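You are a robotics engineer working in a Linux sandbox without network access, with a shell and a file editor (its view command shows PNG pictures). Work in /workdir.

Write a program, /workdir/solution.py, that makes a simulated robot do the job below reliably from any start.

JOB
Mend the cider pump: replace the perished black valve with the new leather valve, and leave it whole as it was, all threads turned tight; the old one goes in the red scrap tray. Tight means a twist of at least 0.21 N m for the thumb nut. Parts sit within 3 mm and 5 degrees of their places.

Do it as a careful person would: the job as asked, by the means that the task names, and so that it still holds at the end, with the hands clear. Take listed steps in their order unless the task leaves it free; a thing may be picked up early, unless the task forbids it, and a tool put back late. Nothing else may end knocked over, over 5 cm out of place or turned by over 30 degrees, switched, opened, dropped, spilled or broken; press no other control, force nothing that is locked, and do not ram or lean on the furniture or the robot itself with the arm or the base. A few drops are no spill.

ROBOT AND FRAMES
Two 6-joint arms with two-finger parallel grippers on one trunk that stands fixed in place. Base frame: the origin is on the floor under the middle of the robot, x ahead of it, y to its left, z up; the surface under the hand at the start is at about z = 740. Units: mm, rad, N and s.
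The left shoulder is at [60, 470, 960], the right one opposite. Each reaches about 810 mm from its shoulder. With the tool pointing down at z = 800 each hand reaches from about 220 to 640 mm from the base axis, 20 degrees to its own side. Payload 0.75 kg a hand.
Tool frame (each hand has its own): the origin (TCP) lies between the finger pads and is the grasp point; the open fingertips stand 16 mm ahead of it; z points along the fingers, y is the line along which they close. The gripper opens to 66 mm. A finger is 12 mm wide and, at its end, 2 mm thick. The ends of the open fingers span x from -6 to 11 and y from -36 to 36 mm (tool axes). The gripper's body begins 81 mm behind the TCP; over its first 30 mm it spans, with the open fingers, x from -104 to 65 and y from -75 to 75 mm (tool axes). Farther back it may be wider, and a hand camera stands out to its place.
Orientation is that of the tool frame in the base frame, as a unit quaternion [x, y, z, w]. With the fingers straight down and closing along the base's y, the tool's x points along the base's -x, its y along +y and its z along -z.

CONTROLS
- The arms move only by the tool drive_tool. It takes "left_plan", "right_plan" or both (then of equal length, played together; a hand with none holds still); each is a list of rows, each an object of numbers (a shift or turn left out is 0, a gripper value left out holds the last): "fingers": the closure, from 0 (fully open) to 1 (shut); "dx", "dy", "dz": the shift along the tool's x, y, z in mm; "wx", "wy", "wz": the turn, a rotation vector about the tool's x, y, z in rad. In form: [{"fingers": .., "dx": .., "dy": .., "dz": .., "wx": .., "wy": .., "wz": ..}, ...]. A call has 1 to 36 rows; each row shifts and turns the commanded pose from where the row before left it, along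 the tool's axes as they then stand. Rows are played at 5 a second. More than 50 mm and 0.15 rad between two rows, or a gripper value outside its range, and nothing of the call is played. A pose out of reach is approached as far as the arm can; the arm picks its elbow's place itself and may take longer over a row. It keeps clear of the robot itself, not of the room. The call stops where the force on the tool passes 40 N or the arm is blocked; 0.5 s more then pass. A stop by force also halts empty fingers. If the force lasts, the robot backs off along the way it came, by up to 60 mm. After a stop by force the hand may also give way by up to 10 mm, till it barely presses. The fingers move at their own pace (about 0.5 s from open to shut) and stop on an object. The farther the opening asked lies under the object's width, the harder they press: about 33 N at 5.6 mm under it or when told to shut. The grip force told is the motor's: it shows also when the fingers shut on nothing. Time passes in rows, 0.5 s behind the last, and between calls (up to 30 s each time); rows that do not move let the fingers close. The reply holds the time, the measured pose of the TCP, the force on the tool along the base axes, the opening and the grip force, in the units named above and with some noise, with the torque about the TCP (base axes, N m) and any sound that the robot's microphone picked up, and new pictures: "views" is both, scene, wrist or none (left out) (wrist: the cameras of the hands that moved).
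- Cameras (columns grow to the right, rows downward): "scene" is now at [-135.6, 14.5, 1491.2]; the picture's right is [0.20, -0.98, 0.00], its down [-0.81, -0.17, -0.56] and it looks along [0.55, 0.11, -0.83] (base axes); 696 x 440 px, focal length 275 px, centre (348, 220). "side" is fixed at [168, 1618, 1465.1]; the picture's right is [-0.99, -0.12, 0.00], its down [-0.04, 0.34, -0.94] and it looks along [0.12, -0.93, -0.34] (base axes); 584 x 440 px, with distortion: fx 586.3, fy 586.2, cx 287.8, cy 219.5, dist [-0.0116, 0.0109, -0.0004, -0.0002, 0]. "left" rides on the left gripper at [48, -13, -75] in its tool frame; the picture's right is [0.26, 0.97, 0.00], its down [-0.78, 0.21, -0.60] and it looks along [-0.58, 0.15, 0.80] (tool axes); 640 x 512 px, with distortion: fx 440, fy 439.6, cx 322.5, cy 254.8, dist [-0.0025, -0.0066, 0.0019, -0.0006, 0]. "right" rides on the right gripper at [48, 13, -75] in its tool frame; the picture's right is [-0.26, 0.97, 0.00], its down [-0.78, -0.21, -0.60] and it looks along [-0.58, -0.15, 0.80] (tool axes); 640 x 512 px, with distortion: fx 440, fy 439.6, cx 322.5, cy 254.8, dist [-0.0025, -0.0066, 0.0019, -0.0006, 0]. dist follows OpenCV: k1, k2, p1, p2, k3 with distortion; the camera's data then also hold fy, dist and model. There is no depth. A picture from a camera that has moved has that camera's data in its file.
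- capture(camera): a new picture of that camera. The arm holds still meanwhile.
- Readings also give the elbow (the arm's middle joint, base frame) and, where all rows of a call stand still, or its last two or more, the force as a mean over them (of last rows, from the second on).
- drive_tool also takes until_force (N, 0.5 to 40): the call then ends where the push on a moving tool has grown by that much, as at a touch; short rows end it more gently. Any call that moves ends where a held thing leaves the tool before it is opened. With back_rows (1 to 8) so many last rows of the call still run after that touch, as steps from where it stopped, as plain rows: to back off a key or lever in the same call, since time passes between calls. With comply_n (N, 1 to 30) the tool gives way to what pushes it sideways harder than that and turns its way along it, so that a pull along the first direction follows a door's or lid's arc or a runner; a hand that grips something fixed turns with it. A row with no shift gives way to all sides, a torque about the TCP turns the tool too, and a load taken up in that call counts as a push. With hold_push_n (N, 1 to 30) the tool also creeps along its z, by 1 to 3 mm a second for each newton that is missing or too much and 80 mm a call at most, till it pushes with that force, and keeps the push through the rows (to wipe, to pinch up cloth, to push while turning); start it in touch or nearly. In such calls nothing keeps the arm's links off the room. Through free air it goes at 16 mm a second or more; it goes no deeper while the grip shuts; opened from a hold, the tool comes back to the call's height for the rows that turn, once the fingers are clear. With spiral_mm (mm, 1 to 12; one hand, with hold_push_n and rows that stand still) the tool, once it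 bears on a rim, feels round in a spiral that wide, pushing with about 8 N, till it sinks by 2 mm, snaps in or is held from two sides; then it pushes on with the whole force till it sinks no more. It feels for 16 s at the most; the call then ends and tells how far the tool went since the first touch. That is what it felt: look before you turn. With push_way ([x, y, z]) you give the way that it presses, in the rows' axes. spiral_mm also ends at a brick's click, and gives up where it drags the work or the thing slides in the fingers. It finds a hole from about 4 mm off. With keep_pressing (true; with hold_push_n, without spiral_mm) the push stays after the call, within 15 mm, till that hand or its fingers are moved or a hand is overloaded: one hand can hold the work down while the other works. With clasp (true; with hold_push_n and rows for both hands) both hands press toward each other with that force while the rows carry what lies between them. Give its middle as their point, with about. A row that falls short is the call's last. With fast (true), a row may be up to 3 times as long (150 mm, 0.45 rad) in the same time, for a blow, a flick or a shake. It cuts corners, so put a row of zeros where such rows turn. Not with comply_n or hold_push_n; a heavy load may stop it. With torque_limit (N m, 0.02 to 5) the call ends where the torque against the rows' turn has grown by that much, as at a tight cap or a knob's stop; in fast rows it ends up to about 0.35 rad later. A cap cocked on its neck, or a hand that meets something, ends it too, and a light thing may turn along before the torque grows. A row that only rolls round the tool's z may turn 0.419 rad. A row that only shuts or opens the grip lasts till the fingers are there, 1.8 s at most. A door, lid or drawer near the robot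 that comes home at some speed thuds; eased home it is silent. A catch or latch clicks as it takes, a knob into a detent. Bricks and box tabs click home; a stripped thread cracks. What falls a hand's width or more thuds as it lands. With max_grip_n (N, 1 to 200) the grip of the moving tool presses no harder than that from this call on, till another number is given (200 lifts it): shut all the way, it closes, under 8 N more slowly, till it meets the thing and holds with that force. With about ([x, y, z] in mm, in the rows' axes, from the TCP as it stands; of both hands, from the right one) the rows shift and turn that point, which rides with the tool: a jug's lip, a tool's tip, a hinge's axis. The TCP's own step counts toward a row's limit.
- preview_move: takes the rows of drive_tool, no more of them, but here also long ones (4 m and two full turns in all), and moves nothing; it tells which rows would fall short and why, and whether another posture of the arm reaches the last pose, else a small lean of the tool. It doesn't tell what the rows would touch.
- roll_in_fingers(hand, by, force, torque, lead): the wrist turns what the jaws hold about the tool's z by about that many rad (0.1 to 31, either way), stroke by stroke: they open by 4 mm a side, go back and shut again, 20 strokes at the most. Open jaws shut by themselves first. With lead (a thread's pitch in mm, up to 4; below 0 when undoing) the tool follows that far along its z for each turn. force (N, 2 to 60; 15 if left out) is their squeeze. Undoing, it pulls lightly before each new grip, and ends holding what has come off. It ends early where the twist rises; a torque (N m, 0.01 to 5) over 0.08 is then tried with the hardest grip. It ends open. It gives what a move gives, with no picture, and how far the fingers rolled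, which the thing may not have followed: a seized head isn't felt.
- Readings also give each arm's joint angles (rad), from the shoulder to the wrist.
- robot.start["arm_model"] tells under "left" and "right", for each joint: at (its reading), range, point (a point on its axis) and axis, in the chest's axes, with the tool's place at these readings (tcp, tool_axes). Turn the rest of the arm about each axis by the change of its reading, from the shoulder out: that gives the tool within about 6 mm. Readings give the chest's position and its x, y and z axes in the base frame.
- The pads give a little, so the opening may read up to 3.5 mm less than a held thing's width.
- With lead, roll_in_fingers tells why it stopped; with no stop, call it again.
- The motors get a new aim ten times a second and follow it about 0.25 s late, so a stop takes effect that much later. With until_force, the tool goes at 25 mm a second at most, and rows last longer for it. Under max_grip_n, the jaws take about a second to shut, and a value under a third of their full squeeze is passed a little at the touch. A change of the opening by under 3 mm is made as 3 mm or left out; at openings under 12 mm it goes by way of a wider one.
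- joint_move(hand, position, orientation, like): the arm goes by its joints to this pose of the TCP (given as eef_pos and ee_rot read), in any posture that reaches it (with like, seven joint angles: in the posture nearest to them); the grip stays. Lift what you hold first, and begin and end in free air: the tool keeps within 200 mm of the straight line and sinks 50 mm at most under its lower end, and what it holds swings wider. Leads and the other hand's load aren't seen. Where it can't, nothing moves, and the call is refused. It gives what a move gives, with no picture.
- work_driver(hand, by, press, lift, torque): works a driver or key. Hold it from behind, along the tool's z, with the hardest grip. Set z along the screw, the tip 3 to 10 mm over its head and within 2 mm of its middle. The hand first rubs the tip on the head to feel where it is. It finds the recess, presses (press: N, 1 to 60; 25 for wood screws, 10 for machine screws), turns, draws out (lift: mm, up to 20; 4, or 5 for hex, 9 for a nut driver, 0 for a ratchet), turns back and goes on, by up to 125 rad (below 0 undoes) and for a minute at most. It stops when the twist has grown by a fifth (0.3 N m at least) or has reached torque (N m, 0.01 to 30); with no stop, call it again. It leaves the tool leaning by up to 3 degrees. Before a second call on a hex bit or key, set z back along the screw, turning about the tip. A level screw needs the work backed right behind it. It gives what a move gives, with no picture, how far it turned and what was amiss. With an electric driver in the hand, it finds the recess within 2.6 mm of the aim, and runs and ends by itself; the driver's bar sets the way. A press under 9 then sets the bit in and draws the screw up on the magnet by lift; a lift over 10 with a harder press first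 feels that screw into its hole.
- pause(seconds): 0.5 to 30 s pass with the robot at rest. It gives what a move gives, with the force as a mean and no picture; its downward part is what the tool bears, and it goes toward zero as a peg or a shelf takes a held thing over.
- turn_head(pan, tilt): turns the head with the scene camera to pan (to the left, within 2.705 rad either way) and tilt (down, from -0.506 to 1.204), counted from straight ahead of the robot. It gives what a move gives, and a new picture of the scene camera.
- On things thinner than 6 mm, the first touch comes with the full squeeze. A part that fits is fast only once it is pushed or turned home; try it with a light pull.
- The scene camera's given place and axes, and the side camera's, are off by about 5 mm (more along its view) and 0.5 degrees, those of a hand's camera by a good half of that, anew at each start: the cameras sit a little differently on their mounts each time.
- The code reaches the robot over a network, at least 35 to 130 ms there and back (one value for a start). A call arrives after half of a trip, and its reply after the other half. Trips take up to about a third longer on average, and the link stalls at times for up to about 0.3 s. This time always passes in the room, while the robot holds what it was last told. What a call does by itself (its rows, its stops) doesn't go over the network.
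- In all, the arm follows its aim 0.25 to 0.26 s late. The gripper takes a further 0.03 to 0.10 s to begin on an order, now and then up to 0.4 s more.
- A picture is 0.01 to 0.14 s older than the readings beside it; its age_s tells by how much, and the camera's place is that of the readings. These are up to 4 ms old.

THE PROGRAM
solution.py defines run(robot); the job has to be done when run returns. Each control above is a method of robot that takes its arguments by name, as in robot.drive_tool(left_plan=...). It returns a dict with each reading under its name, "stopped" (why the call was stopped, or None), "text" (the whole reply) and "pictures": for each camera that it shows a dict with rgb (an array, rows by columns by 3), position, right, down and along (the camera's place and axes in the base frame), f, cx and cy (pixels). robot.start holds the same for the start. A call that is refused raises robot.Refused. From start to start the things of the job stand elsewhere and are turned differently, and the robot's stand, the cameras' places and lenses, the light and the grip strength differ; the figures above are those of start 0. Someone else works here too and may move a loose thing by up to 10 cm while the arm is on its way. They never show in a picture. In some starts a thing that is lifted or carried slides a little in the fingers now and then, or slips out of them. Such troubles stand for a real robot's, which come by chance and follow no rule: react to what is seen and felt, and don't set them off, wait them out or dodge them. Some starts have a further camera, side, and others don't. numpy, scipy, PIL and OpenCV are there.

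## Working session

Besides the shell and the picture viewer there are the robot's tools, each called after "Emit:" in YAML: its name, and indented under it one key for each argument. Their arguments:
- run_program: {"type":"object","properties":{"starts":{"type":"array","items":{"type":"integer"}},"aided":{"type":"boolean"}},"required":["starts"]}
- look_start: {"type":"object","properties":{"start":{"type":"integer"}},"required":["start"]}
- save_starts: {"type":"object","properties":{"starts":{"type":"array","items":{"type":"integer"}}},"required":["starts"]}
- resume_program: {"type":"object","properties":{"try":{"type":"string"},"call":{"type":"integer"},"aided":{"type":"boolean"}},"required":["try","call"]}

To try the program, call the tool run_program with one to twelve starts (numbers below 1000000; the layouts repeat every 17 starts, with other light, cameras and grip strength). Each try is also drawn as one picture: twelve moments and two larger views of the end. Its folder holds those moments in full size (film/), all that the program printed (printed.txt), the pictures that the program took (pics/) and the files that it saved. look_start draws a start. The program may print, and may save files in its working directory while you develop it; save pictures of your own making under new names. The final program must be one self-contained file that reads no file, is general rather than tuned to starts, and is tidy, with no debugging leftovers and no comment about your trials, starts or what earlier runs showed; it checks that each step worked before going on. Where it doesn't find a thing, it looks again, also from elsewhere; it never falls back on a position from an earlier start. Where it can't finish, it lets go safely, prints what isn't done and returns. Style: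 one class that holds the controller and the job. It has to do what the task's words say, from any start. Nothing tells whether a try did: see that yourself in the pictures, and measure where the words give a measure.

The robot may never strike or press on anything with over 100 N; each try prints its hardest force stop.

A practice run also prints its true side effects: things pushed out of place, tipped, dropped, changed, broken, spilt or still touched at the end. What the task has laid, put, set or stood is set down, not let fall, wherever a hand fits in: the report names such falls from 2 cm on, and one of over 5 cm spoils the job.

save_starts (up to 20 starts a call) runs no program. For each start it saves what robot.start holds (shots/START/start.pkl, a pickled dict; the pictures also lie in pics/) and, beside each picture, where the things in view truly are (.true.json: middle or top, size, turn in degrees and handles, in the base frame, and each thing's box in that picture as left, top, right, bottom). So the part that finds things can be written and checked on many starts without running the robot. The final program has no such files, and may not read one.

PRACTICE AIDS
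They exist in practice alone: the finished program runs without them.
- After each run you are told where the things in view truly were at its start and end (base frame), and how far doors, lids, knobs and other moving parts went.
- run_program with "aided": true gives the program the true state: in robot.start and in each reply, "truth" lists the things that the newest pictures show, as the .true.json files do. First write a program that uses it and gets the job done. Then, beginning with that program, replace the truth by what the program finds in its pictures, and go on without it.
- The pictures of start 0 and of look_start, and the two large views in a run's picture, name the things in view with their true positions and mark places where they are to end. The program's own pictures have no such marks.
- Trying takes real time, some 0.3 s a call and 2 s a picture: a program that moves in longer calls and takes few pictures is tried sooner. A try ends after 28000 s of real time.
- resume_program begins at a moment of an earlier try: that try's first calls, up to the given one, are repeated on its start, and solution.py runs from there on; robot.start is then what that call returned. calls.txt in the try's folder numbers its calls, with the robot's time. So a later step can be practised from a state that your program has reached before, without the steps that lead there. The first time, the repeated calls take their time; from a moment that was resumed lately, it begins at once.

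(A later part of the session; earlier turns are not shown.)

```bash
cd /workdir && cat src/m_core.py src/n_world.py
```

```text
# ---------------------------------------------------------------- the controller and the job

SIDES, PARTNER = {'left': 1, 'right': -1}, {'left': 'right', 'right': 'left'}
FULL_WIDTH = 66.0
FOOT_SPREAD = np.array([50, 50, 0.5])
TURNS, QUARTERS = np.arange(-31, 32) * 0.1, np.array([0, 1, -1, 2]) * np.pi / 2
# A detour goes back along the fingers, up, toward the shoulder and aside, and leans the tool outward.
SHORT_DETOURS = [(back, up, inward, 0, 0) for back, up, inward in (
    (0, 0, 0), (50, 0, 0), (0, 50, 0), (0, 15, 60), (70, 60, 0), (0, 75, 70), (0, 140, 0), (0, 130, 130), (0, 230, 40))]
WIDE_DETOURS = SHORT_DETOURS + list(product((0,), (25, 90, 170), (0, 80), (-110, 0, 110), (0, 0.4)))
LOOKOUTS = [(x, y) for x in (300, 470) for y in (-360, -60, 60, 360)]
PARKING = [(x, y) for x in range(285, 450, 32) for y in range(-440, 441, 40)]
STROKE_LEANS = (0.0, 0.04, 0.08, 0.13, 0.19, 0.26, 0.33, 0.4, 0.5, 0.6)
TIGHT, FIRM = 0.25, 0.34


class PumpMender:
    """Controls both arms and does the job.

    A LookupError names a part that is not as expected and has to be looked for; a RuntimeError ends the job."""

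    def __init__(self, robot):
        self.robot, self.now = robot, robot.start
        chest = frame(self.now['chest position'], np.array(self.now['chest axes']).T)
        self.arms = {hand: make_arm(self.now['arm_model'][hand], chest) for hand in SIDES}
        self.motors = {hand: Record(aim=self.joints(hand), pivot=self.read(hand)[:3, 3], lag=LAG_MEAN,
                                    doubt=np.diag(LAG_SPREAD ** 2), fixed_at=self.joints(hand), resting=False)
                       for hand in SIDES}
        size = len(ERROR_SPREAD)
        self.slots = {'left': slice(0, size), 'right': slice(size, 2 * size), 'foot': slice(2 * size, None)}
        self.belief = np.zeros(2 * size + 3)
        self.doubt = np.diag(np.r_[ERROR_SPREAD, ERROR_SPREAD, FOOT_SPREAD] ** 2)
        self.mounts, self.things = {}, {}

    # ------------------------------------------------------------ where the hands are

    def read(self, hand):
        return frame(self.now[hand + '_eef_pos'], Rotation.from_quat(self.now[hand + '_ee_rot']).as_matrix())

    def joints(self, hand):
        coarse, fine = np.array(self.now[hand + '_joint angles'])[MOVING], solve(self.arms[hand], self.read(hand))
        return fine if fine is not None and np.abs(fine - coarse).max() < 0.03 else coarse

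    def width(self, hand):
        return float(self.now[hand + '_width'])

    def tool_at(self, hand, joints):
        """The best guess of the tool's true pose at these joint readings."""
        read = forward(self.arms[hand], joints)[0]
        return nudged(read, error_terms(self.arms[hand], joints) @ self.belief[self.slots[hand]], read[:3, 3])

    def tool(self, hand):
        read, terms = self.read(hand), error_terms(self.arms[hand], self.joints(hand))
        return nudged(read, terms @ self.belief[self.slots[hand]], read[:3, 3])

    def joints_for(self, hand, pose):
        """The joint readings at which the tool truly is at the pose; None if it is out of reach."""
        arm = self.arms[hand]
        joints = solve(arm, pose)
        for _ in range(3):
            if joints is not None:
                offset = error_terms(arm, joints) @ self.belief[self.slots[hand]]
                joints = solve(arm, nudged(pose, -offset, pose[:3, 3]))
        return joints

    def learn(self, hand, seen, middle):
        """Takes a fit of the pump's foot into the belief about the hand's offsets and the foot's place."""
        foot, tool, joints = self.pose('foot'), self.tool(hand), self.joints(hand)
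        drift = np.zeros(len(self.belief))
        travelled = min(1.0, 0.05 + np.linalg.norm(joints - self.motors[hand].fixed_at))
        drift[self.slots[hand]][-6:], drift[self.slots['foot']] = travelled * ERROR_REST ** 2, (0.05, 0.05, 4e-6)
        self.doubt, self.motors[hand].fixed_at = self.doubt + np.diag(drift), joints
        pivot = apply(seen.pose, middle)
        slope = np.zeros((6, len(self.belief)))
        slope[:, self.slots[hand]] = -carried(pivot - tool[:3, 3]) @ error_terms(self.arms[hand], joints)
        slope[:, self.slots['foot']] = carried(pivot - foot[:3, 3])[:, [0, 1, 5]]
        noise = 4 * np.linalg.inv(seen.weight)
        surprise = gap(foot, seen.pose, middle)
        if surprise @ np.linalg.solve(slope @ self.doubt @ slope.T + noise, surprise) > 40:
            self.doubt[self.slots['foot'], self.slots['foot']] += np.diag(FOOT_SPREAD ** 2)
        gain = self.doubt @ slope.T @ np.linalg.inv(slope @ self.doubt @ slope.T + noise)
        self.belief = self.belief + gain @ surprise
        self.doubt = self.doubt - gain @ slope @ self.doubt
        x, y, yaw = self.belief[self.slots['foot']]
        self.note('foot', 'table', standing(x, y, TABLE, yaw))

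    # ------------------------------------------------------------ driving the joints

    def drive(self, hand, rows, **options):
        self.now, motors = self.robot.drive_tool(**{hand + '_plan': rows}, **options), self.motors[hand]
        motors.resting = False
        if self.now['stopped']:
            motors.aim, motors.pivot = self.joints(hand), self.read(hand)[:3, 3]
            forget(motors, 0, 0.0)
        return self.now['stopped']

    def send(self, hand, aims, **options):
        """Leads the motors' aim through the joint angles."""
        motors = self.motors[hand]
        poses = [forward(self.arms[hand], joints)[0] for joints in [motors.aim] + list(aims)]
        rows, motors.aim = rows_through(between(poses, 49.0, 0.148)), aims[-1]
        for first in range(0, len(rows), 36):
            if self.drive(hand, rows[first:first + 36], **options):
                break
        return self.now['stopped']

    def load(self, hand):
        return sum(PARTS[name].weight for name in self.group(hand)[1:])

    def lag_slopes(self, hand, joints, ways, pull=0.0):
        sag, play = lag_terms(self.arms[hand], joints, self.motors[hand].pivot, self.load(hand) + pull)
        return sag + np.reshape(ways, (-1, 1)) * play

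    def aim_for(self, hand, joints, ways, pull=0.0):
        """The aim at which the joints, going in these ways, come to rest at these angles."""
        return joints + self.lag_slopes(hand, joints, ways, pull) @ self.motors[hand].lag

    def note_lag(self, hand, ways, before):
        """Learns the lag from where the joints came to rest after a free move in the given ways."""
        motors, joints = self.motors[hand], self.joints(hand)
        forget(motors, 6, np.exp(-0.03 - np.linalg.norm(joints - before)))
        slopes = self.lag_slopes(hand, joints, ways)
        for joint in np.flatnonzero(ways):
            way, slope = ways[joint], slopes[joint]
            surprise = motors.aim[joint] - joints[joint] - slope @ motors.lag
            if abs(joints[joint] - before[joint]) < 0.0012:
                surprise = way * max(way * surprise + JERK[joint], 0)
            spread = slope @ motors.doubt @ slope + JERK[joint] ** 2
            gain = motors.doubt @ slope / max(spread, surprise ** 2 / 6)
            motors.lag = motors.lag + gain * surprise
            motors.doubt = motors.doubt - np.outer(gain, slope @ motors.doubt)

    def glide(self, hand, path, pace, free=True, pull=0.0, **options):
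        """Leads the joints along the path, taking up their play; only a free move teaches their lag."""
        before = self.joints(hand)
        path = paced(self.arms[hand], [before] + path, pace)
        slack, aims = np.zeros(6), []
        for last, joints in zip([before] + list(path), path):
            slack = np.clip(slack + (joints - last) / 0.002, -1, 1)
            aims.append(self.aim_for(hand, joints, slack, pull))
        stopped = self.send(hand, aims, **options)
        if free and not stopped:
            self.note_lag(hand, np.trunc(slack), before)
        return stopped

    def straight(self, hand, start, goal):
        """The joint path that takes the tool straight to the goal; None if it leaves the arm's reach."""
        path = [self.joints_for(hand, pose) for pose in between([start, goal], 18.0, 0.1)[1:]]
        return None if any(joints is None for joints in path) else path

    def swing(self, hand, start, goal):
        """The joint path to the goal on which all joints turn evenly."""
        first, last = self.joints_for(hand, start), self.joints_for(hand, goal)
        if first is None or last is None:
            return None
        return list(np.linspace(first, last, int(np.linalg.norm(last - first) / 0.06) + 2)[1:])

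    def move(self, hand, goal, pace=12.0):
        path = self.straight(hand, self.tool(hand), goal)
        if path is None:
            raise RuntimeError(f'a pose is out of the reach of the {hand} arm')
        return self.glide(hand, path, pace)

    def edge(self, hand, goal, within, point, pull=None):
        """One small step to the goal with as few joints as will do; with a pull, the hand may meet something."""
        tool, before, scale = self.tool(hand), self.joints(hand), np.repeat(within, (2, 1, 2, 1))
        slopes = carried(tool[:3, :3] @ point) @ forward(self.arms[hand], before)[2]
        step = best_step(slopes / scale[:, None], gap(tool, goal, point) / scale)
        brink = self.aim_for(hand, before, np.sign(step), pull or 0.0)
        if not self.send(hand, [brink + 0.3 * step, brink + step]) and pull is None:
            self.note_lag(hand, np.sign(step), before)

    def settle(self, hand, goal, within, point=(0, 0, 0), tries=8):
        """Edges the tool to the goal: within is how far the point may lie aside and up, and it may tilt and turn."""
        for _ in range(tries):
            if np.linalg.norm(gap(self.tool(hand), goal, point) / np.repeat(within, (2, 1, 2, 1))) < 1:
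                break
            self.edge(hand, goal, within, point)

    def slide(self, hand, goal, point, end, stride=5.0):
        """Edges straight to the height end over the goal, pressing a little where it sticks; gives the height."""
        height, stuck = -gap(self.tool(hand), goal, point)[2], 0
        way = np.sign(end - height)
        while way * (end - height) > 1 and stuck < 3:
            step = min(stride, way * (end - height)) + 2 * (stuck > 0)
            self.edge(hand, backed(goal, up=height + way * step), (1, 2, 0.02, 0.02), point,
                      way * 2.0 * max(stuck - 1, 0))
            height, before = -gap(self.tool(hand), goal, point)[2], height
            stuck = stuck + 1 if way * (height - before) < 1.2 else max(stuck - 1, 0)
        return height

    def relax(self, hand):
        """Takes all push off the joints, so that they neither press nor creep."""
        self.send(hand, [self.aim_for(hand, self.joints(hand), 0)])

    def swivel(self, hand, point, angle, press=0.0, **options):
        """Turns the tool about the upright through a point of it, pressing down with that force."""
        tool = self.tool(hand)
        path = [self.joints_for(hand, nudged(tool, np.r_[-UP * press * min(0.5, 2 * share), UP * angle * share],
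                                             apply(tool, point))) for share in np.arange(1, 9) / 8]
        return self.glide(hand, [joints for joints in path if joints is not None], 14, False, -press, **options)

    def roll(self, hand, angle, before=(), after=(), **options):
        """Rolls the wrist alone, between other rows; anticlockwise, where the tool points down."""
        arm, motors, count = self.arms[hand], self.motors[hand], int(abs(angle) / 0.4) + 1
        motors.aim = motors.aim - (0, 0, 0, 0, 0, angle * arm.axes[5] @ arm.tool[:3, 2])
        return self.drive(hand, [*before, *[{'wz': -angle / count}] * count, *after], **options)

    def jaws(self, hand, width):
        self.drive(hand, [{'fingers': float(np.clip(1 - width / FULL_WIDTH, 0, 1))}])
        return self.width(hand)

    # ------------------------------------------------------------ where the parts are

    def pose(self, name):
        if name == 'table':
            return np.eye(4)
        if name in SIDES:
            return self.tool(name)
        return self.pose(self.things[name].parent) @ self.things[name].place

    def note(self, name, parent, pose):
        self.things[name] = Record(parent=parent, place=inverse(self.pose(parent)) @ pose)

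    def group(self, name):
        """The part or hand, with all that rests on it."""
        return [name] + [member for child, thing in self.things.items() if thing.parent == name
                         for member in self.group(child)]

    def holder(self, name):
        return next((hand for hand in SIDES if name in self.group(hand)), None)

    def held(self, hand):
        return (self.group(hand) + [None])[1]

    def scene(self, without=()):
        return [(PARTS[name], self.pose(name)) for name in self.things if name not in without]

    def partner(self, hand, girth):
        """The other arm, as a scene."""
        other = PARTNER[hand]
        return [(limb(self.arms[other], self.joints(other), self.width(other), girth), self.tool(other))]

    def shape(self, name):
        """The names and solids of what is fitted to a picture together with the part."""
        names = [member for member in self.group(name) if member in (name, 'barrel', 'head')]
        back = inverse(self.pose(name))
        return names, [solid for member in names for solid in placed(PARTS[member].solids, back @ self.pose(member))]

    # ------------------------------------------------------------ looking

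    def calibrate_cameras(self):
        for hand in SIDES:
            picture = self.now['pictures'][hand]
            self.mounts[hand], _ = calibrate(picture, inverse(self.read(hand)) @ camera_pose(picture), self.width(hand))

    def view(self, hand):
        picture = self.robot.capture(camera=hand)['pictures'][hand]
        view = make_view(picture, self.tool(hand) @ self.mounts[hand])
        mask_fingers(view, self.mounts[hand], self.width(hand))
        view.hiding = [] if self.motors[PARTNER[hand]].resting else self.partner(hand, 1.5)
        return view

    def match(self, view, name, guesses, prior, reach):
        """The best fit of a part near one of the guesses; None if the picture doesn't show it there."""
        names, solids = self.shape(name)
        others = [(thing.solids, pose) for thing, pose in self.scene(names + ['dish']) + view.hiding]
        fits = [fit(view, solids, guess, prior, others, reach) for guess in guesses]
        colour = PARTS[name].colour * (1 if len(guesses) > 1 else 0.4)
        fits = [seen for seen in fits if seen.quality >= PARTS[name].quality and seen.colour >= colour
                and seen.count >= (90 if name == 'foot' else 18)]
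        return max(fits, key=lambda seen: seen.quality + seen.colour / 2, default=None)

    def discover(self, view, name):
        """Searches the whole picture for a part that stands on the table, and notes it if it is there."""
        twins = [self.pose(nut) for nut in NUTS if name in NUTS and nut != name]
        guesses = [guess for guess in scan(view, self.shape(name)[1], PARTS[name].yaws, 4)
                   if all(np.linalg.norm(guess[:2, 3] - twin[:2, 3]) > 27 for twin in twins)]
        seen = self.match(view, name, guesses, firmness(25, 20, 0.08, 0.2 if len(PARTS[name].yaws) > 1 else 0.001), 24)
        if seen is None or abs(seen.pose[2, 3] - TABLE) > 50:
            return False
        (x, y, z), yaw = seen.pose[:3, 3], heading(seen.pose[:3, 0])
        if name == 'guard':
            yaw += min(QUARTERS, key=lambda angle: abs(wrap(yaw + angle - heading(self.pose(name)[:3, 0]))))
        if name == 'foot':
            self.belief[self.slots['foot']] = x, y, yaw
            self.doubt[self.slots['foot'], self.slots['foot']] += np.diag(FOOT_SPREAD ** 2)
            z = TABLE
        self.note(name, 'table', standing(x, y, z, yaw))
        return True

    def fix(self, hand, view):
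        """Learns from the picture how the hand stands to the pump; tells whether it shows the pump."""
        for reach in (21, 75):
            seen = self.match(view, 'foot', [self.pose('foot')], firmness(25, 25, 0.1, 0.1), reach)
            if seen is not None:
                self.learn(hand, seen, middle_of(self.shape('foot')[1]))
                view.pose = self.pose('foot') @ inverse(seen.pose) @ view.pose
                return True
        return False

    def sight(self, hand, name):
        """Looks at a part that is not in the hand and notes where it stands; gives the view."""
        view, parent = self.view(hand), self.things[name].parent
        if name in self.group('foot'):
            if not self.fix(hand, view) and name not in TALL:
                raise LookupError('foot')
            if name in ('foot', 'old valve', *NUTS):
                return view
        yaw = 0.1 if len(PARTS[name].yaws) > 1 else 0.001
        for reach in (30,) if parent == 'foot' else (24, 90):
            prior = firmness(3, 1, 0.005, yaw) if parent == 'foot' else firmness(15, 8, 0.02, yaw)
            seen = self.match(view, name, [self.pose(name)], prior, reach)
            if seen is not None:
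                self.note(name, parent, standing(*seen.pose[:3, 3], heading(seen.pose[:3, 0])))
                return view
        raise LookupError('foot' if parent == 'foot' and name in TALL else name)

    def is_seated(self, hand, name):
        """Tells whether the part is on the pump, and the hand sees it there."""
        if self.things[name].parent != 'foot':
            return False
        view = self.sight(hand, 'foot')
        return self.match(view, name, [self.pose(name)], firmness(2, 5, 0.02, 0.05), 24) is not None

    def holds(self, hand, name):
        least, most = PARTS[name].widths
        return least < self.width(hand) < most

    def check_hold(self, hand, name):
        """Makes sure that the part is still in the fingers, and notes how it sits there."""
        if not self.holds(hand, name):
            raise LookupError(name)
        seen = self.match(self.view(hand), name, [self.pose(name)], firmness(2.5, 4, 0.02, 0.001), 30)
        if seen is not None:
            self.note(name, hand, seen.pose)

    def facing(self, hand, target, way, lean, distance):
        """The tool's pose at which its camera sees the target between the jaws."""
        axes, mount = aimed(way, lean), self.mounts[hand]
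        return frame(target - axes @ (mount[:3, :3] @ unit((0, -0.08, 1)) * distance + mount[:3, 3]), axes)

    def open_up(self, hand):
        if self.width(hand) < FULL_WIDTH - 3:
            self.jaws(hand, FULL_WIDTH)

    def gaze(self, hand, target, distance):
        """Brings the camera of an empty hand to that distance from the target, if it can."""
        self.open_up(hand)
        for lean, share in product((0.0, 0.25, 0.5), (0.5, 0, 1)):
            tool = self.facing(hand, target, share * heading(target - self.arms[hand].shoulder), lean, distance)
            if self.merit(hand, [tool], self.outside(hand), self.scene()) > 0.95:
                self.travel(hand, tool)
                return True
        return False

    def seek(self, name):
        """Looks over the table, beginning where the part was last thought to be, till it is found."""
        last = self.pose(name)[:2, 3]
        spots = sorted(LOOKOUTS, key=lambda spot: np.linalg.norm(spot - last))
        for distance, (x, y) in product((450, 370), [last] + spots):
            hand = 'left' if y >= 0 else 'right'
            if self.gaze(hand, np.array([x, y, TABLE + 50]), distance):
                if self.discover(self.view(hand), name) and self.confirm(name):
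                    return
        raise RuntimeError(f'I cannot find the {name}')

    def confirm(self, name):
        """Has a second, nearer look at a part that seems to have been found."""
        middle = self.pose(name)[:3, 3] + UP * PARTS[name].top / 2
        hand = 'left' if middle[1] >= 0 else 'right'
        try:
            self.gaze(hand, middle, 330 if name == 'foot' else 280)
            self.sight(hand, name)
        except LookupError:
            return False
        return True

    def vantages(self, hand, name):
        """The two poses from which the hand best sees where the part in the other hand is; the nearer one first."""
        self.open_up(hand)
        pose, points, tools, gains = self.pose(name), self.outside(hand), [], []
        target = np.r_[pose[:2, 3], np.clip(pose[2, 3], TABLE + 70, TABLE + 150)]
        scene, spots = self.scene() + self.partner(hand, 50), apply(pose, PARTS[name].skin)
        hiding = [(thing.solids, place) for thing, place in self.scene(self.group(name)) + self.partner(hand, 1.5)]
        for way, lean in product(np.arange(-11, 12) * 0.22, (0.0, 0.22, 0.45)):
            for distance in (255, 300, 350, 420):
                tool = self.facing(hand, target, way, lean, distance)
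                eye = apply(tool, self.mounts[hand][:3, 3])
                if eye[0] < 540 and self.merit(hand, [tool], points, scene) > 0.75:
                    shown, ray = np.mean(cast(hiding, eye, spots - eye)[0] > 1), unit(target - eye)
                    gains.append((1000 * shown / distance) ** 2 * (np.eye(3) - np.outer(ray, ray)))
                    tools.append(tool)
                    break
        if not tools:
            raise RuntimeError(f'the {hand} hand cannot watch the {name}')
        gains, tools = np.array(gains), np.array(tools)
        doubts = np.linalg.inv(np.eye(3) / 4 + gains[:, None] + gains)
        away = np.linalg.norm(tools[:, :3, 3] - self.tool(hand)[:3, 3], axis=1)
        apart = np.linalg.norm(tools[:, None, :3, 3] - tools[:, :3, 3], axis=2)
        costs = np.log(doubts[..., 0, 0] + doubts[..., 1, 1]) + (away[:, None] + apart) / 800
        return tools[list(np.unravel_index(costs.argmin(), costs.shape))]

    def inspect(self, name):
        """Notes how a part truly hangs over the pump; but for a nut, the other hand looks at it from two sides."""
        hand, shown = self.holder(name), 0
        watcher = hand if name in NUTS else PARTNER[hand]
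        prior = firmness(3, 3, 0.025, 0.08 if len(PARTS[name].yaws) > 1 else 0.001)
        for tool in [self.tool(hand)] if watcher == hand else self.vantages(watcher, name):
            if np.linalg.norm(tool - self.tool(watcher)) > 15:
                self.follow(watcher, tool)
            seen = self.match(self.sight(watcher, 'foot'), name, [self.pose(name)], prior, 24)
            if seen is not None:
                self.note(name, hand, seen.pose)
                prior, shown = seen.weight, shown + 1
        if not shown or not self.holds(hand, name):
            raise LookupError(name)

    def rise(self, name, place):
        """How high the other hand sees the held part's lower rim over its place; of the plunger, the head counts."""
        member = self.group(name)[-1]
        home = self.pose('foot') @ place @ inverse(self.pose(name)) @ self.pose(member)
        view = self.sight(PARTNER[self.holder(name)], 'foot')
        seen = self.match(view, member, [self.pose(member)], firmness(1.2, 6, 0.03, 0.03), 24)
        offset = inverse(home) @ (self.pose(member) if seen is None else seen.pose)
        return offset[2, 3] + PARTS[member].radius * np.linalg.norm(offset[2, :2])
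```

```bash
cd /workdir && cat src/o_plan.py src/c_parts.py src/a_geom.py
```

```text
    # ------------------------------------------------------------ finding room

    def outside(self, hand):
        """Points, in the tool's axes, all over the hand and what it holds."""
        back = inverse(self.tool(hand))
        return np.vstack([hand_skin(self.width(hand))] + [apply(back @ self.pose(name), PARTS[name].skin)
                                                          for name in self.group(hand)[1:]])

    def merit(self, hand, tools, points, scene):
        """From 1 down, how well the arm reaches all the poses and how much room it has there."""
        arm, worst, postures = self.arms[hand], 1.0, []
        for tool in tools:
            postures.append(self.joints_for(hand, tool))
            worst = min(worst, ease(arm, postures[-1]) / (0.3 if tool is tools[0] else 0.12))
            if worst < 0.2:
                return worst
        for tool, joints in zip(tools, postures):
            worst = min(worst, room(arm, joints, tool, points, scene))
            if worst < 0.2:
                break
        return worst

    def merits(self, hand, name, tools):
        """The merit and the joints of each pose for gripping the part or letting go; the wrist stays off the back."""
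        thing = PARTS[name]
        points, scene = hand_skin(thing.opening, tips=False), self.scene(self.group(name))
        weight = thing.weight + PARTS['head'].weight * (name == 'plunger')
        merits = [-1.0 if tool[0, 2] < -0.15 and tool[0, 3] - 230 * tool[0, 2] > 490 else
                  self.merit(hand, [tool, backed(tool, up=thing.lift), backed(tool, thing.standoff)], points, scene)
                  for tool in tools]
        postures = [self.joints_for(hand, tool) if merit > 0 else np.zeros(6) for tool, merit in zip(tools, merits)]
        if weight:
            merits = np.minimum(merits, [reserve(self.arms[hand], joints, weight) for joints in postures])
        return np.array(merits), np.array(postures)

    def strain(self, name, first, last):
        """What it costs in merit to carry the part from one posture to another; a tall one has to stay upright."""
        change = np.abs(last - first).max(-1)
        return 0.03 * change + (change > 1.9) * (name in TALL)

    def best_turn(self, name, parent, place, turns):
        """The turn of its place at which the held part is best set down, and the merit of that."""
        hand, places = self.holder(name), [place @ standing(0, 0, 0, angle) for angle in turns]
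        merits, postures = self.merits(hand, name, [self.goal(name, parent, option) for option in places])
        merits = merits - self.strain(name, self.joints(hand), postures)
        return places[safest(merits)], merits.max()

    def passable(self, hand, path, ends, points, scene):
        """Whether the path keeps room enough, but for what it lacks close to its ends (pairs of place and room)."""
        arm, lean = self.arms[hand], self.tool(hand)[2, :3]
        if path is None or np.abs(np.diff(path, axis=0)).max(initial=0) > 0.4:
            return False
        for joints in path[2::4] + path[::4] + path[1::2]:
            tool = self.tool_at(hand, joints)
            needed = min([1.8] + [slack - 0.3 + np.linalg.norm(tool[:3, 3] - place) / 45 for place, slack in ends])
            tilted = self.held(hand) in TALL and np.linalg.norm(tool[2, :3] - lean) > 0.15
            if ease(arm, joints) < 0.02 or tilted or room(arm, joints, tool, points, scene) < needed:
                return False
        return True

    def route(self, hand, goal):
        """A clear way to the goal as joint paths: drawing back, crossing over, and coming in."""
        start, points = self.tool(hand), self.outside(hand)
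        scene = self.scene(self.group(hand)) + self.partner(hand, 40)
        ends = [(tool[:3, 3], room(self.arms[hand], self.joints(hand), tool, points, scene)) for tool in (start, goal)]
        for detours in (SHORT_DETOURS, WIDE_DETOURS):
            ways = [[(start, [], 0)], [(goal, [], 0)]]
            for (found, end), (back, up, inward, aside, lean) in product(zip(ways, (start, goal)), detours[1:]):
                way = heading(self.arms[hand].shoulder - end[:3, 3])
                via, sideways = backed(end, back, up), level(way + np.pi / 2)
                via = nudged(via, np.r_[level(way) * inward + sideways * aside, sideways * lean], via[:3, 3])
                leg = self.straight(hand, start, via) if end is start else self.straight(hand, via, goal)
                if self.passable(hand, leg, ends, points, scene):
                    found.append((via, leg, back + up + inward + abs(aside) + 200 * lean))
            pairs = sorted(product(*ways), key=lambda pair: pair[0][2] + pair[1][2])
            for ((first, leaving, _), (last, coming, _)), crossing in product(pairs, (self.straight, self.swing)):
                across = crossing(hand, first, last)
                if self.passable(hand, across, ends, points, scene):
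                    return leaving, across, coming
        raise RuntimeError(f'I find no clear way for the {hand} hand')

    def travel(self, hand, goal):
        self.make_way(hand)
        self.follow(hand, goal)

    def make_way(self, hand):
        """Rests the other hand; but first this one, if it bars the way."""
        try:
            self.rest(PARTNER[hand])
        except RuntimeError:
            self.rest(hand)
            self.rest(PARTNER[hand])

    def follow(self, hand, goal):
        paces = (14, 22, 14) if self.held(hand) in TALL else (22, 38, 22)
        for path, pace in zip(self.route(hand, goal), paces):
            if path and self.glide(hand, path, pace):
                raise LookupError('foot')

    def rest(self, hand):
        """Takes the hand out of the way, high up on its own side."""
        if not self.motors[hand].resting:
            self.follow(hand, frame((300, 380 * SIDES[hand], 1060), DOWN))
            self.motors[hand].resting = True

    def parking(self, name):
        """Free places on the table for the part, the handiest first; the head may overhang the nuts and the dish."""
        here, scene, places = self.pose(name)[:2, 3], self.scene(self.group(name)), []
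        sizes = [PARTS['head' if name == 'plunger' and other not in (*NUTS, 'dish') else name].radius
                 for other in self.things if other not in self.group(name)]
        for x, y in PARKING:
            spot = np.array([[x, y, TABLE + 3], [x, y, TABLE + 20]])
            free = min(distance(thing.solids, pose, spot).min() - size for (thing, pose), size in zip(scene, sizes))
            cost = np.linalg.norm(spot[0, :2] - here) + 3 * max(0, 70 - free) + 2 * max(0, 180 - abs(y))
            if name in TALL:
                cost += sum(8 * max(0, 230 - np.linalg.norm(spot[0, :2] - self.pose(site)[:2, 3] + (60, 0)))
                            for site in ('foot', 'dish', 'tray')) + 5 * max(0, 240 - abs(y))
            elif name in NUTS:
                cost -= 1.5 * x
            if free > 25:
                places.append((cost, x, y))
        return [standing(x, y, TABLE) for _, x, y in sorted(places)]

    def grip_for(self, name, targets, hands, keep_yaw=False, leans=None):
        """The hand and hold that take the part from where it stands to the first target that serves."""
        source, best, tables = self.pose(name), Record(merit=0.45, hand=None), {}
        for target, lean, hand in product(targets, leans or PARTS[name].leans, hands):
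            holds = [grasp(name, way, lean) for way in TURNS]
            if (hand, lean) not in tables:
                tables[hand, lean] = self.merits(hand, name, [source @ hold for hold in holds])
            here, first = tables[hand, lean]
            if here.max() <= best.merit:
                continue
            there, last = self.merits(hand, name, [target @ hold for hold in holds])
            merits = np.minimum(here[:, None], there) - self.strain(name, first[:, None], last)
            merits = merits.diagonal() if keep_yaw else merits.max(1)
            if merits.max() > best.merit:
                best = Record(merit=merits.max() + 0.05, hand=hand, hold=holds[safest(merits)], target=target)
            if best.merit > 0.85:
                break
        return best if best.hand else None

    def own_hands(self, name):
        """Both hands, the one on the part's side first."""
        aside = self.pose(name)[1, 3] - (self.pose('foot')[1, 3] if name in NUTS else 0)
        return sorted(SIDES, key=lambda hand: -SIDES[hand] * aside)

    def turning(self, name, hands, arcs):
        """The best strokes for a nut, by rolling an upright wrist or in true arcs about the rod; None if none."""
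        seat, scene = self.pose('foot') @ SEATS[name], self.scene([name])
        points, best = hand_skin(PARTS[name].opening, tips=False), None
        longest = 1.1 if arcs else 1.3
        for lean, hand in product(STROKE_LEANS if arcs else STROKE_LEANS[:3], hands):
            bonus = -8 * lean - 0.15 * hands.index(hand)
            radial = heading(-apply(inverse(seat), self.arms[hand].shoulder))
            for slant in (0.0,) if arcs or not lean else (0.0, -0.35, 0.35, -0.7, 0.7):
                if best and best.score > longest + bonus - 0.01:
                    break
                base = grasp(name, radial + slant, lean)
                first, count = longest_run([
                    ease(self.arms[hand], self.joints_for(hand, backed(tool, PARTS[name].standoff, 7))) > 0.05
                    and self.merit(hand, [tool, backed(tool, up=7)], points, scene) > 0.6
                    for tool in (seat @ turned(base, way, arcs) for way in TURNS)])
                span = min(0.1 * (count - 1), longest)
                if span > 0.55 and (not best or span + bonus > best.score):
                    best = Record(score=span + bonus, hand=hand, span=span, lean=lean, arcs=arcs,
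                                  hold=turned(base, TURNS[first] + 0.05 * (count - 1), arcs))
        return best

    def strokes_for(self, name, rolls=True):
        hands = self.own_hands(name)
        strokes = rolls and self.turning(name, hands, False) or self.turning(name, hands, True)
        if strokes is None:
            raise RuntimeError(f'neither hand can turn the {name}')
        return strokes

# ---------------------------------------------------------------- the parts, each about its own bottom middle
# In the foot's axes x runs along the line of the two tie rods and the spout points along -y.

OTHER, WOOD, STEEL, GREEN, COPPER, BRASS, LEATHER, RED, RUBBER = range(9)
ROD_X, ROD_TOP, THREAD_PITCH = 58.0, 163.0, 1.25

FOOT = [block(WOOD, 219, 149.3, 0.4, 26.2), block(GREEN, 138, 28, 26, 38, rims=''),
        round_solid(GREEN, 39.9, 26, 38, rims='l'), round_solid(GREEN, 39.9, 38, 42.8, top=35.5, rims=''),
        round_solid(GREEN, 35.9, 42.8, 51.6, bore=28.9, rims='lhb'), pipe(BRASS, 6.8, (0, 30, 35), (0, 72, 35))]
HEAD = [round_solid(GREEN, 28.9, 0, 9.8), round_solid(GREEN, 16.9, 9.8, 23, rims='h'),
        pipe(BRASS, 5.5, (0, -15, 16.6), (0, -45.5, 18.2)), pipe(BRASS, 5.5, (0, -45.5, 18.2), (0, -57.2, 9.6)),
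        pipe(BRASS, 5.5, (0, -57.2, 9.6), (0, -60.4, -1.5))]
GUARD = [round_solid(STEEL, 21.9, 0, 4.2, bore=17.4, rims='lhb'), round_solid(STEEL, 22, 20, 27)]
TRAY = [block(RED, 120, 120, 0, 4, rims='')]
for sign in (-1, 1):
    FOOT += [pipe(GREEN, 6.2, (-69, sign * 14, 31.9), (69, sign * 14, 31.9)),
             pipe(GREEN, 6.2, (sign * 69, -14, 31.9), (sign * 69, 14, 31.9)),
             round_solid(STEEL, 6.85, 38, 43.8, sign * ROD_X), round_solid(STEEL, 3.85, 43.8, ROD_TOP, sign * ROD_X, rims='')]
    GUARD += [block(STEEL, 4, 10, 4, 20, x=sign * 19.5, rims='s'), block(STEEL, 10, 4, 4, 20, y=sign * 19.5, rims='s')]
    HEAD += [round_solid(GREEN, 11.8, 0, 9.8, sign * ROD_X), block(GREEN, 24, 17.7, 0, 9.6, sign * 38.3)]
    TRAY += [block(RED, 4, 116, 4, 25, x=sign * 63, rims='h'), block(RED, 116, 4, 4, 25, y=sign * 63, rims='h')]
BARREL = [round_solid(COPPER, 27.8, 0, 100, bore=24.3, rims='lhb')]
PLUNGER = [round_solid(OTHER, 19.8, 0, 13, top=23.3, rims='l'), round_solid(OTHER, 23.3, 13, 20.5, rims='h'),
           round_solid(STEEL, 5.8, 20.5, 113, rims=''), round_solid(WOOD, 11.9, 113, 125, rims='l'),
           round_solid(WOOD, 11.9, 125, 131, top=18, rims=''), round_solid(WOOD, 18, 131, 145, rims=''),
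           round_solid(WOOD, 18, 145, 149, top=15.5, rims=''), round_solid(WOOD, 15.5, 149, 151.5, top=5, rims='')]
NUT = [round_solid(BRASS, 9, 0, 6.4, rims='l'), round_solid(BRASS, 14, 6.4, 17.7, bore=4, rims='lhb')]
NEW_VALVE = [round_solid(LEATHER, 27, 0, 3.6), round_solid(BRASS, 12.6, 3.6, 17.7)]
OLD_VALVE = [round_solid(RUBBER, 27, 0, 3.6), round_solid(RUBBER, 12.6, 3.6, 17.7, rims='h')]
DISH = [round_solid(OTHER, 76, 0, 12, bore=48)]
ROBOT = [block(OTHER, 600, 1400, 700, 832, x=-110)] + [round_solid(OTHER, 70, 832, 1050, 60, y) for y in (-470, 470)]


def part(solids, quality=0.5, colour=0.4, yaws=(0.0,), weight=0.0, **grip):
    """A part counts as seen from that quality and colour of fit on, and is sought at those yaws.

    It is gripped with the pad point (tool axes) on its axis at height, from jaws opened to opening, which then
    read within widths. The tool has one of the leans, comes in from the standoff, and frees the part by a lift.
    On the way to its seat it passes gates: heights at which it starts, is through and stops, and the part to follow."""
    points = skin(solids, 9.0)
    return Record(solids=solids, skin=points, radius=np.hypot(*points.T[:2]).max(), top=points[:, 2].max(),
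                  quality=quality, colour=colour, yaws=yaws, weight=weight, **grip)


NUT_GRIP = dict(pad=(0, 0, 8), height=12, opening=38, widths=(22, 30), leans=(0, 0.2, 0.4, 0.55), lift=20,
                standoff=32)
VALVE_GRIP = dict(pad=(2, 0, 12), height=13, opening=40, widths=(18, 27), leans=(0.6, 0.75, 0.9, 0.3, 0), lift=32,
                  standoff=50, gates=[(15, 7, 1, 'foot')])
NUTS, TALL = ('first nut', 'second nut'), ('barrel', 'plunger')
PARTS = {
    'foot': part(FOOT, colour=0.3, yaws=np.arange(-12, 0) * np.pi / 12),
    'tray': part(TRAY, quality=0.45, yaws=np.arange(6) * np.pi / 12),
    'head': part(HEAD, colour=0.0, weight=2.8), 'dish': part(DISH),
    'plunger': part(PLUNGER, colour=0.0, yaws=np.arange(24) * np.pi / 12, weight=3.0, pad=(0, 0, 5), height=138,
                    opening=56, widths=(30, 40), leans=(1.0, 0.75, 1.25), lift=100, standoff=45,
                    gates=[(68, 60, 52, 'foot')]),
    'barrel': part(BARREL, colour=0.2, weight=5.2, pad=(2, 0, 5), height=85, opening=66, widths=(50, 58),
                   leans=(0.9, 0.65, 1.15), lift=42, standoff=55, gates=[(32, 23, 14, 'guard'), (11, 3.5, -2, 'foot')]),
    'guard': part(GUARD, quality=0.6, yaws=np.arange(4) * np.pi / 8, pad=(2, 0, 6), height=23.5, opening=58,
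                  widths=(39, 48), leans=(0.6, 0.75, 0.9), lift=30, standoff=50, gates=[(18, 8, 1, 'foot')]),
    'old valve': part(OLD_VALVE, quality=0.3, **VALVE_GRIP),
    'new valve': part(NEW_VALVE, quality=0.6, colour=0.3, **VALVE_GRIP),
    **{name: part(NUT, quality=0.55, colour=0.2, **NUT_GRIP) for name in NUTS}}

# Where each part belongs, in the foot's axes.
SEATS = {'old valve': frame((0, 0, 42)), 'guard': frame((0, 0, 46)), 'barrel': frame((0, 0, 46)),
         'plunger': frame((0, 0, 73)), 'head': frame((0, 0, 146)),
         NUTS[0]: frame((-ROD_X, 0, 156)), NUTS[1]: frame((ROD_X, 0, 156))}
HEAD_ON_PISTON = frame((0, 0, 26))
TRAY_FLOOR = frame((0, 0, 4))


def grasp(name, way, lean):
    """The tool's pose, in the part's axes, that grips it from that heading and with that lean."""
    axes = aimed(way, lean)
    return frame(UP * PARTS[name].height - axes @ PARTS[name].pad, axes)
from functools import partial
from itertools import product
from types import SimpleNamespace as Record

import cv2
import numpy as np
from scipy.optimize import least_squares
from scipy.spatial.transform import Rotation

# ---------------------------------------------------------------- geometry

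TABLE = 740.0
BENCH = ((200.0, 620.0), (-560.0, 560.0))  # the x and y of the table that the hands can get at
UP = np.array([0.0, 0.0, 1.0])


def turn(vector):
    return Rotation.from_rotvec(np.array(vector, float)).as_matrix()


def turn_of(matrix):
    return Rotation.from_matrix(matrix[:3, :3]).as_rotvec()


def frame(position=(0, 0, 0), rotation=None):
    pose = np.eye(4)
    pose[:3, 3] = position
    if rotation is not None:
        pose[:3, :3] = rotation
    return pose


def inverse(pose):
    return frame(-pose[:3, :3].T @ pose[:3, 3], pose[:3, :3].T)


def apply(pose, points):
    return np.asarray(points, float) @ pose[:3, :3].T + pose[:3, 3]


def unit(vector):
    vector = np.asarray(vector, float)
    return vector / (np.linalg.norm(vector, axis=-1, keepdims=True) + 1e-12)


def wrap(angle):
    return (angle + np.pi) % (2 * np.pi) - np.pi


def heading(vector):
    return float(np.arctan2(vector[1], vector[0]))


def level(angle):
    return np.array([np.cos(angle), np.sin(angle), 0.0])


def aligning(a, b):
    """The least rotation that takes direction a to direction b."""
    axis = np.cross(unit(a), unit(b))
    return turn(unit(axis) * np.arctan2(np.linalg.norm(axis), unit(a) @ unit(b)))


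def nudged(pose, step, pivot):
    """The pose shifted by step[:3] and turned by step[3:] about the pivot, in the outer axes."""
    rotation = turn(step[3:])
    return frame(pivot + step[:3] + rotation @ (pose[:3, 3] - pivot), rotation @ pose[:3, :3])


def gap(pose, goal, point):
    """The shift of a point that rides with the pose, and the turn, that lead to the goal."""
    return np.r_[apply(goal, point) - apply(pose, point), turn_of(goal @ inverse(pose))]


def standing(x, y, z, yaw=0.0):
    return frame((x, y, z), turn(UP * yaw))


def backed(tool, back=0.0, up=0.0):
    """The tool's pose drawn back along its fingers and raised."""
    return frame(UP * up - tool[:3, 2] * back) @ tool
```

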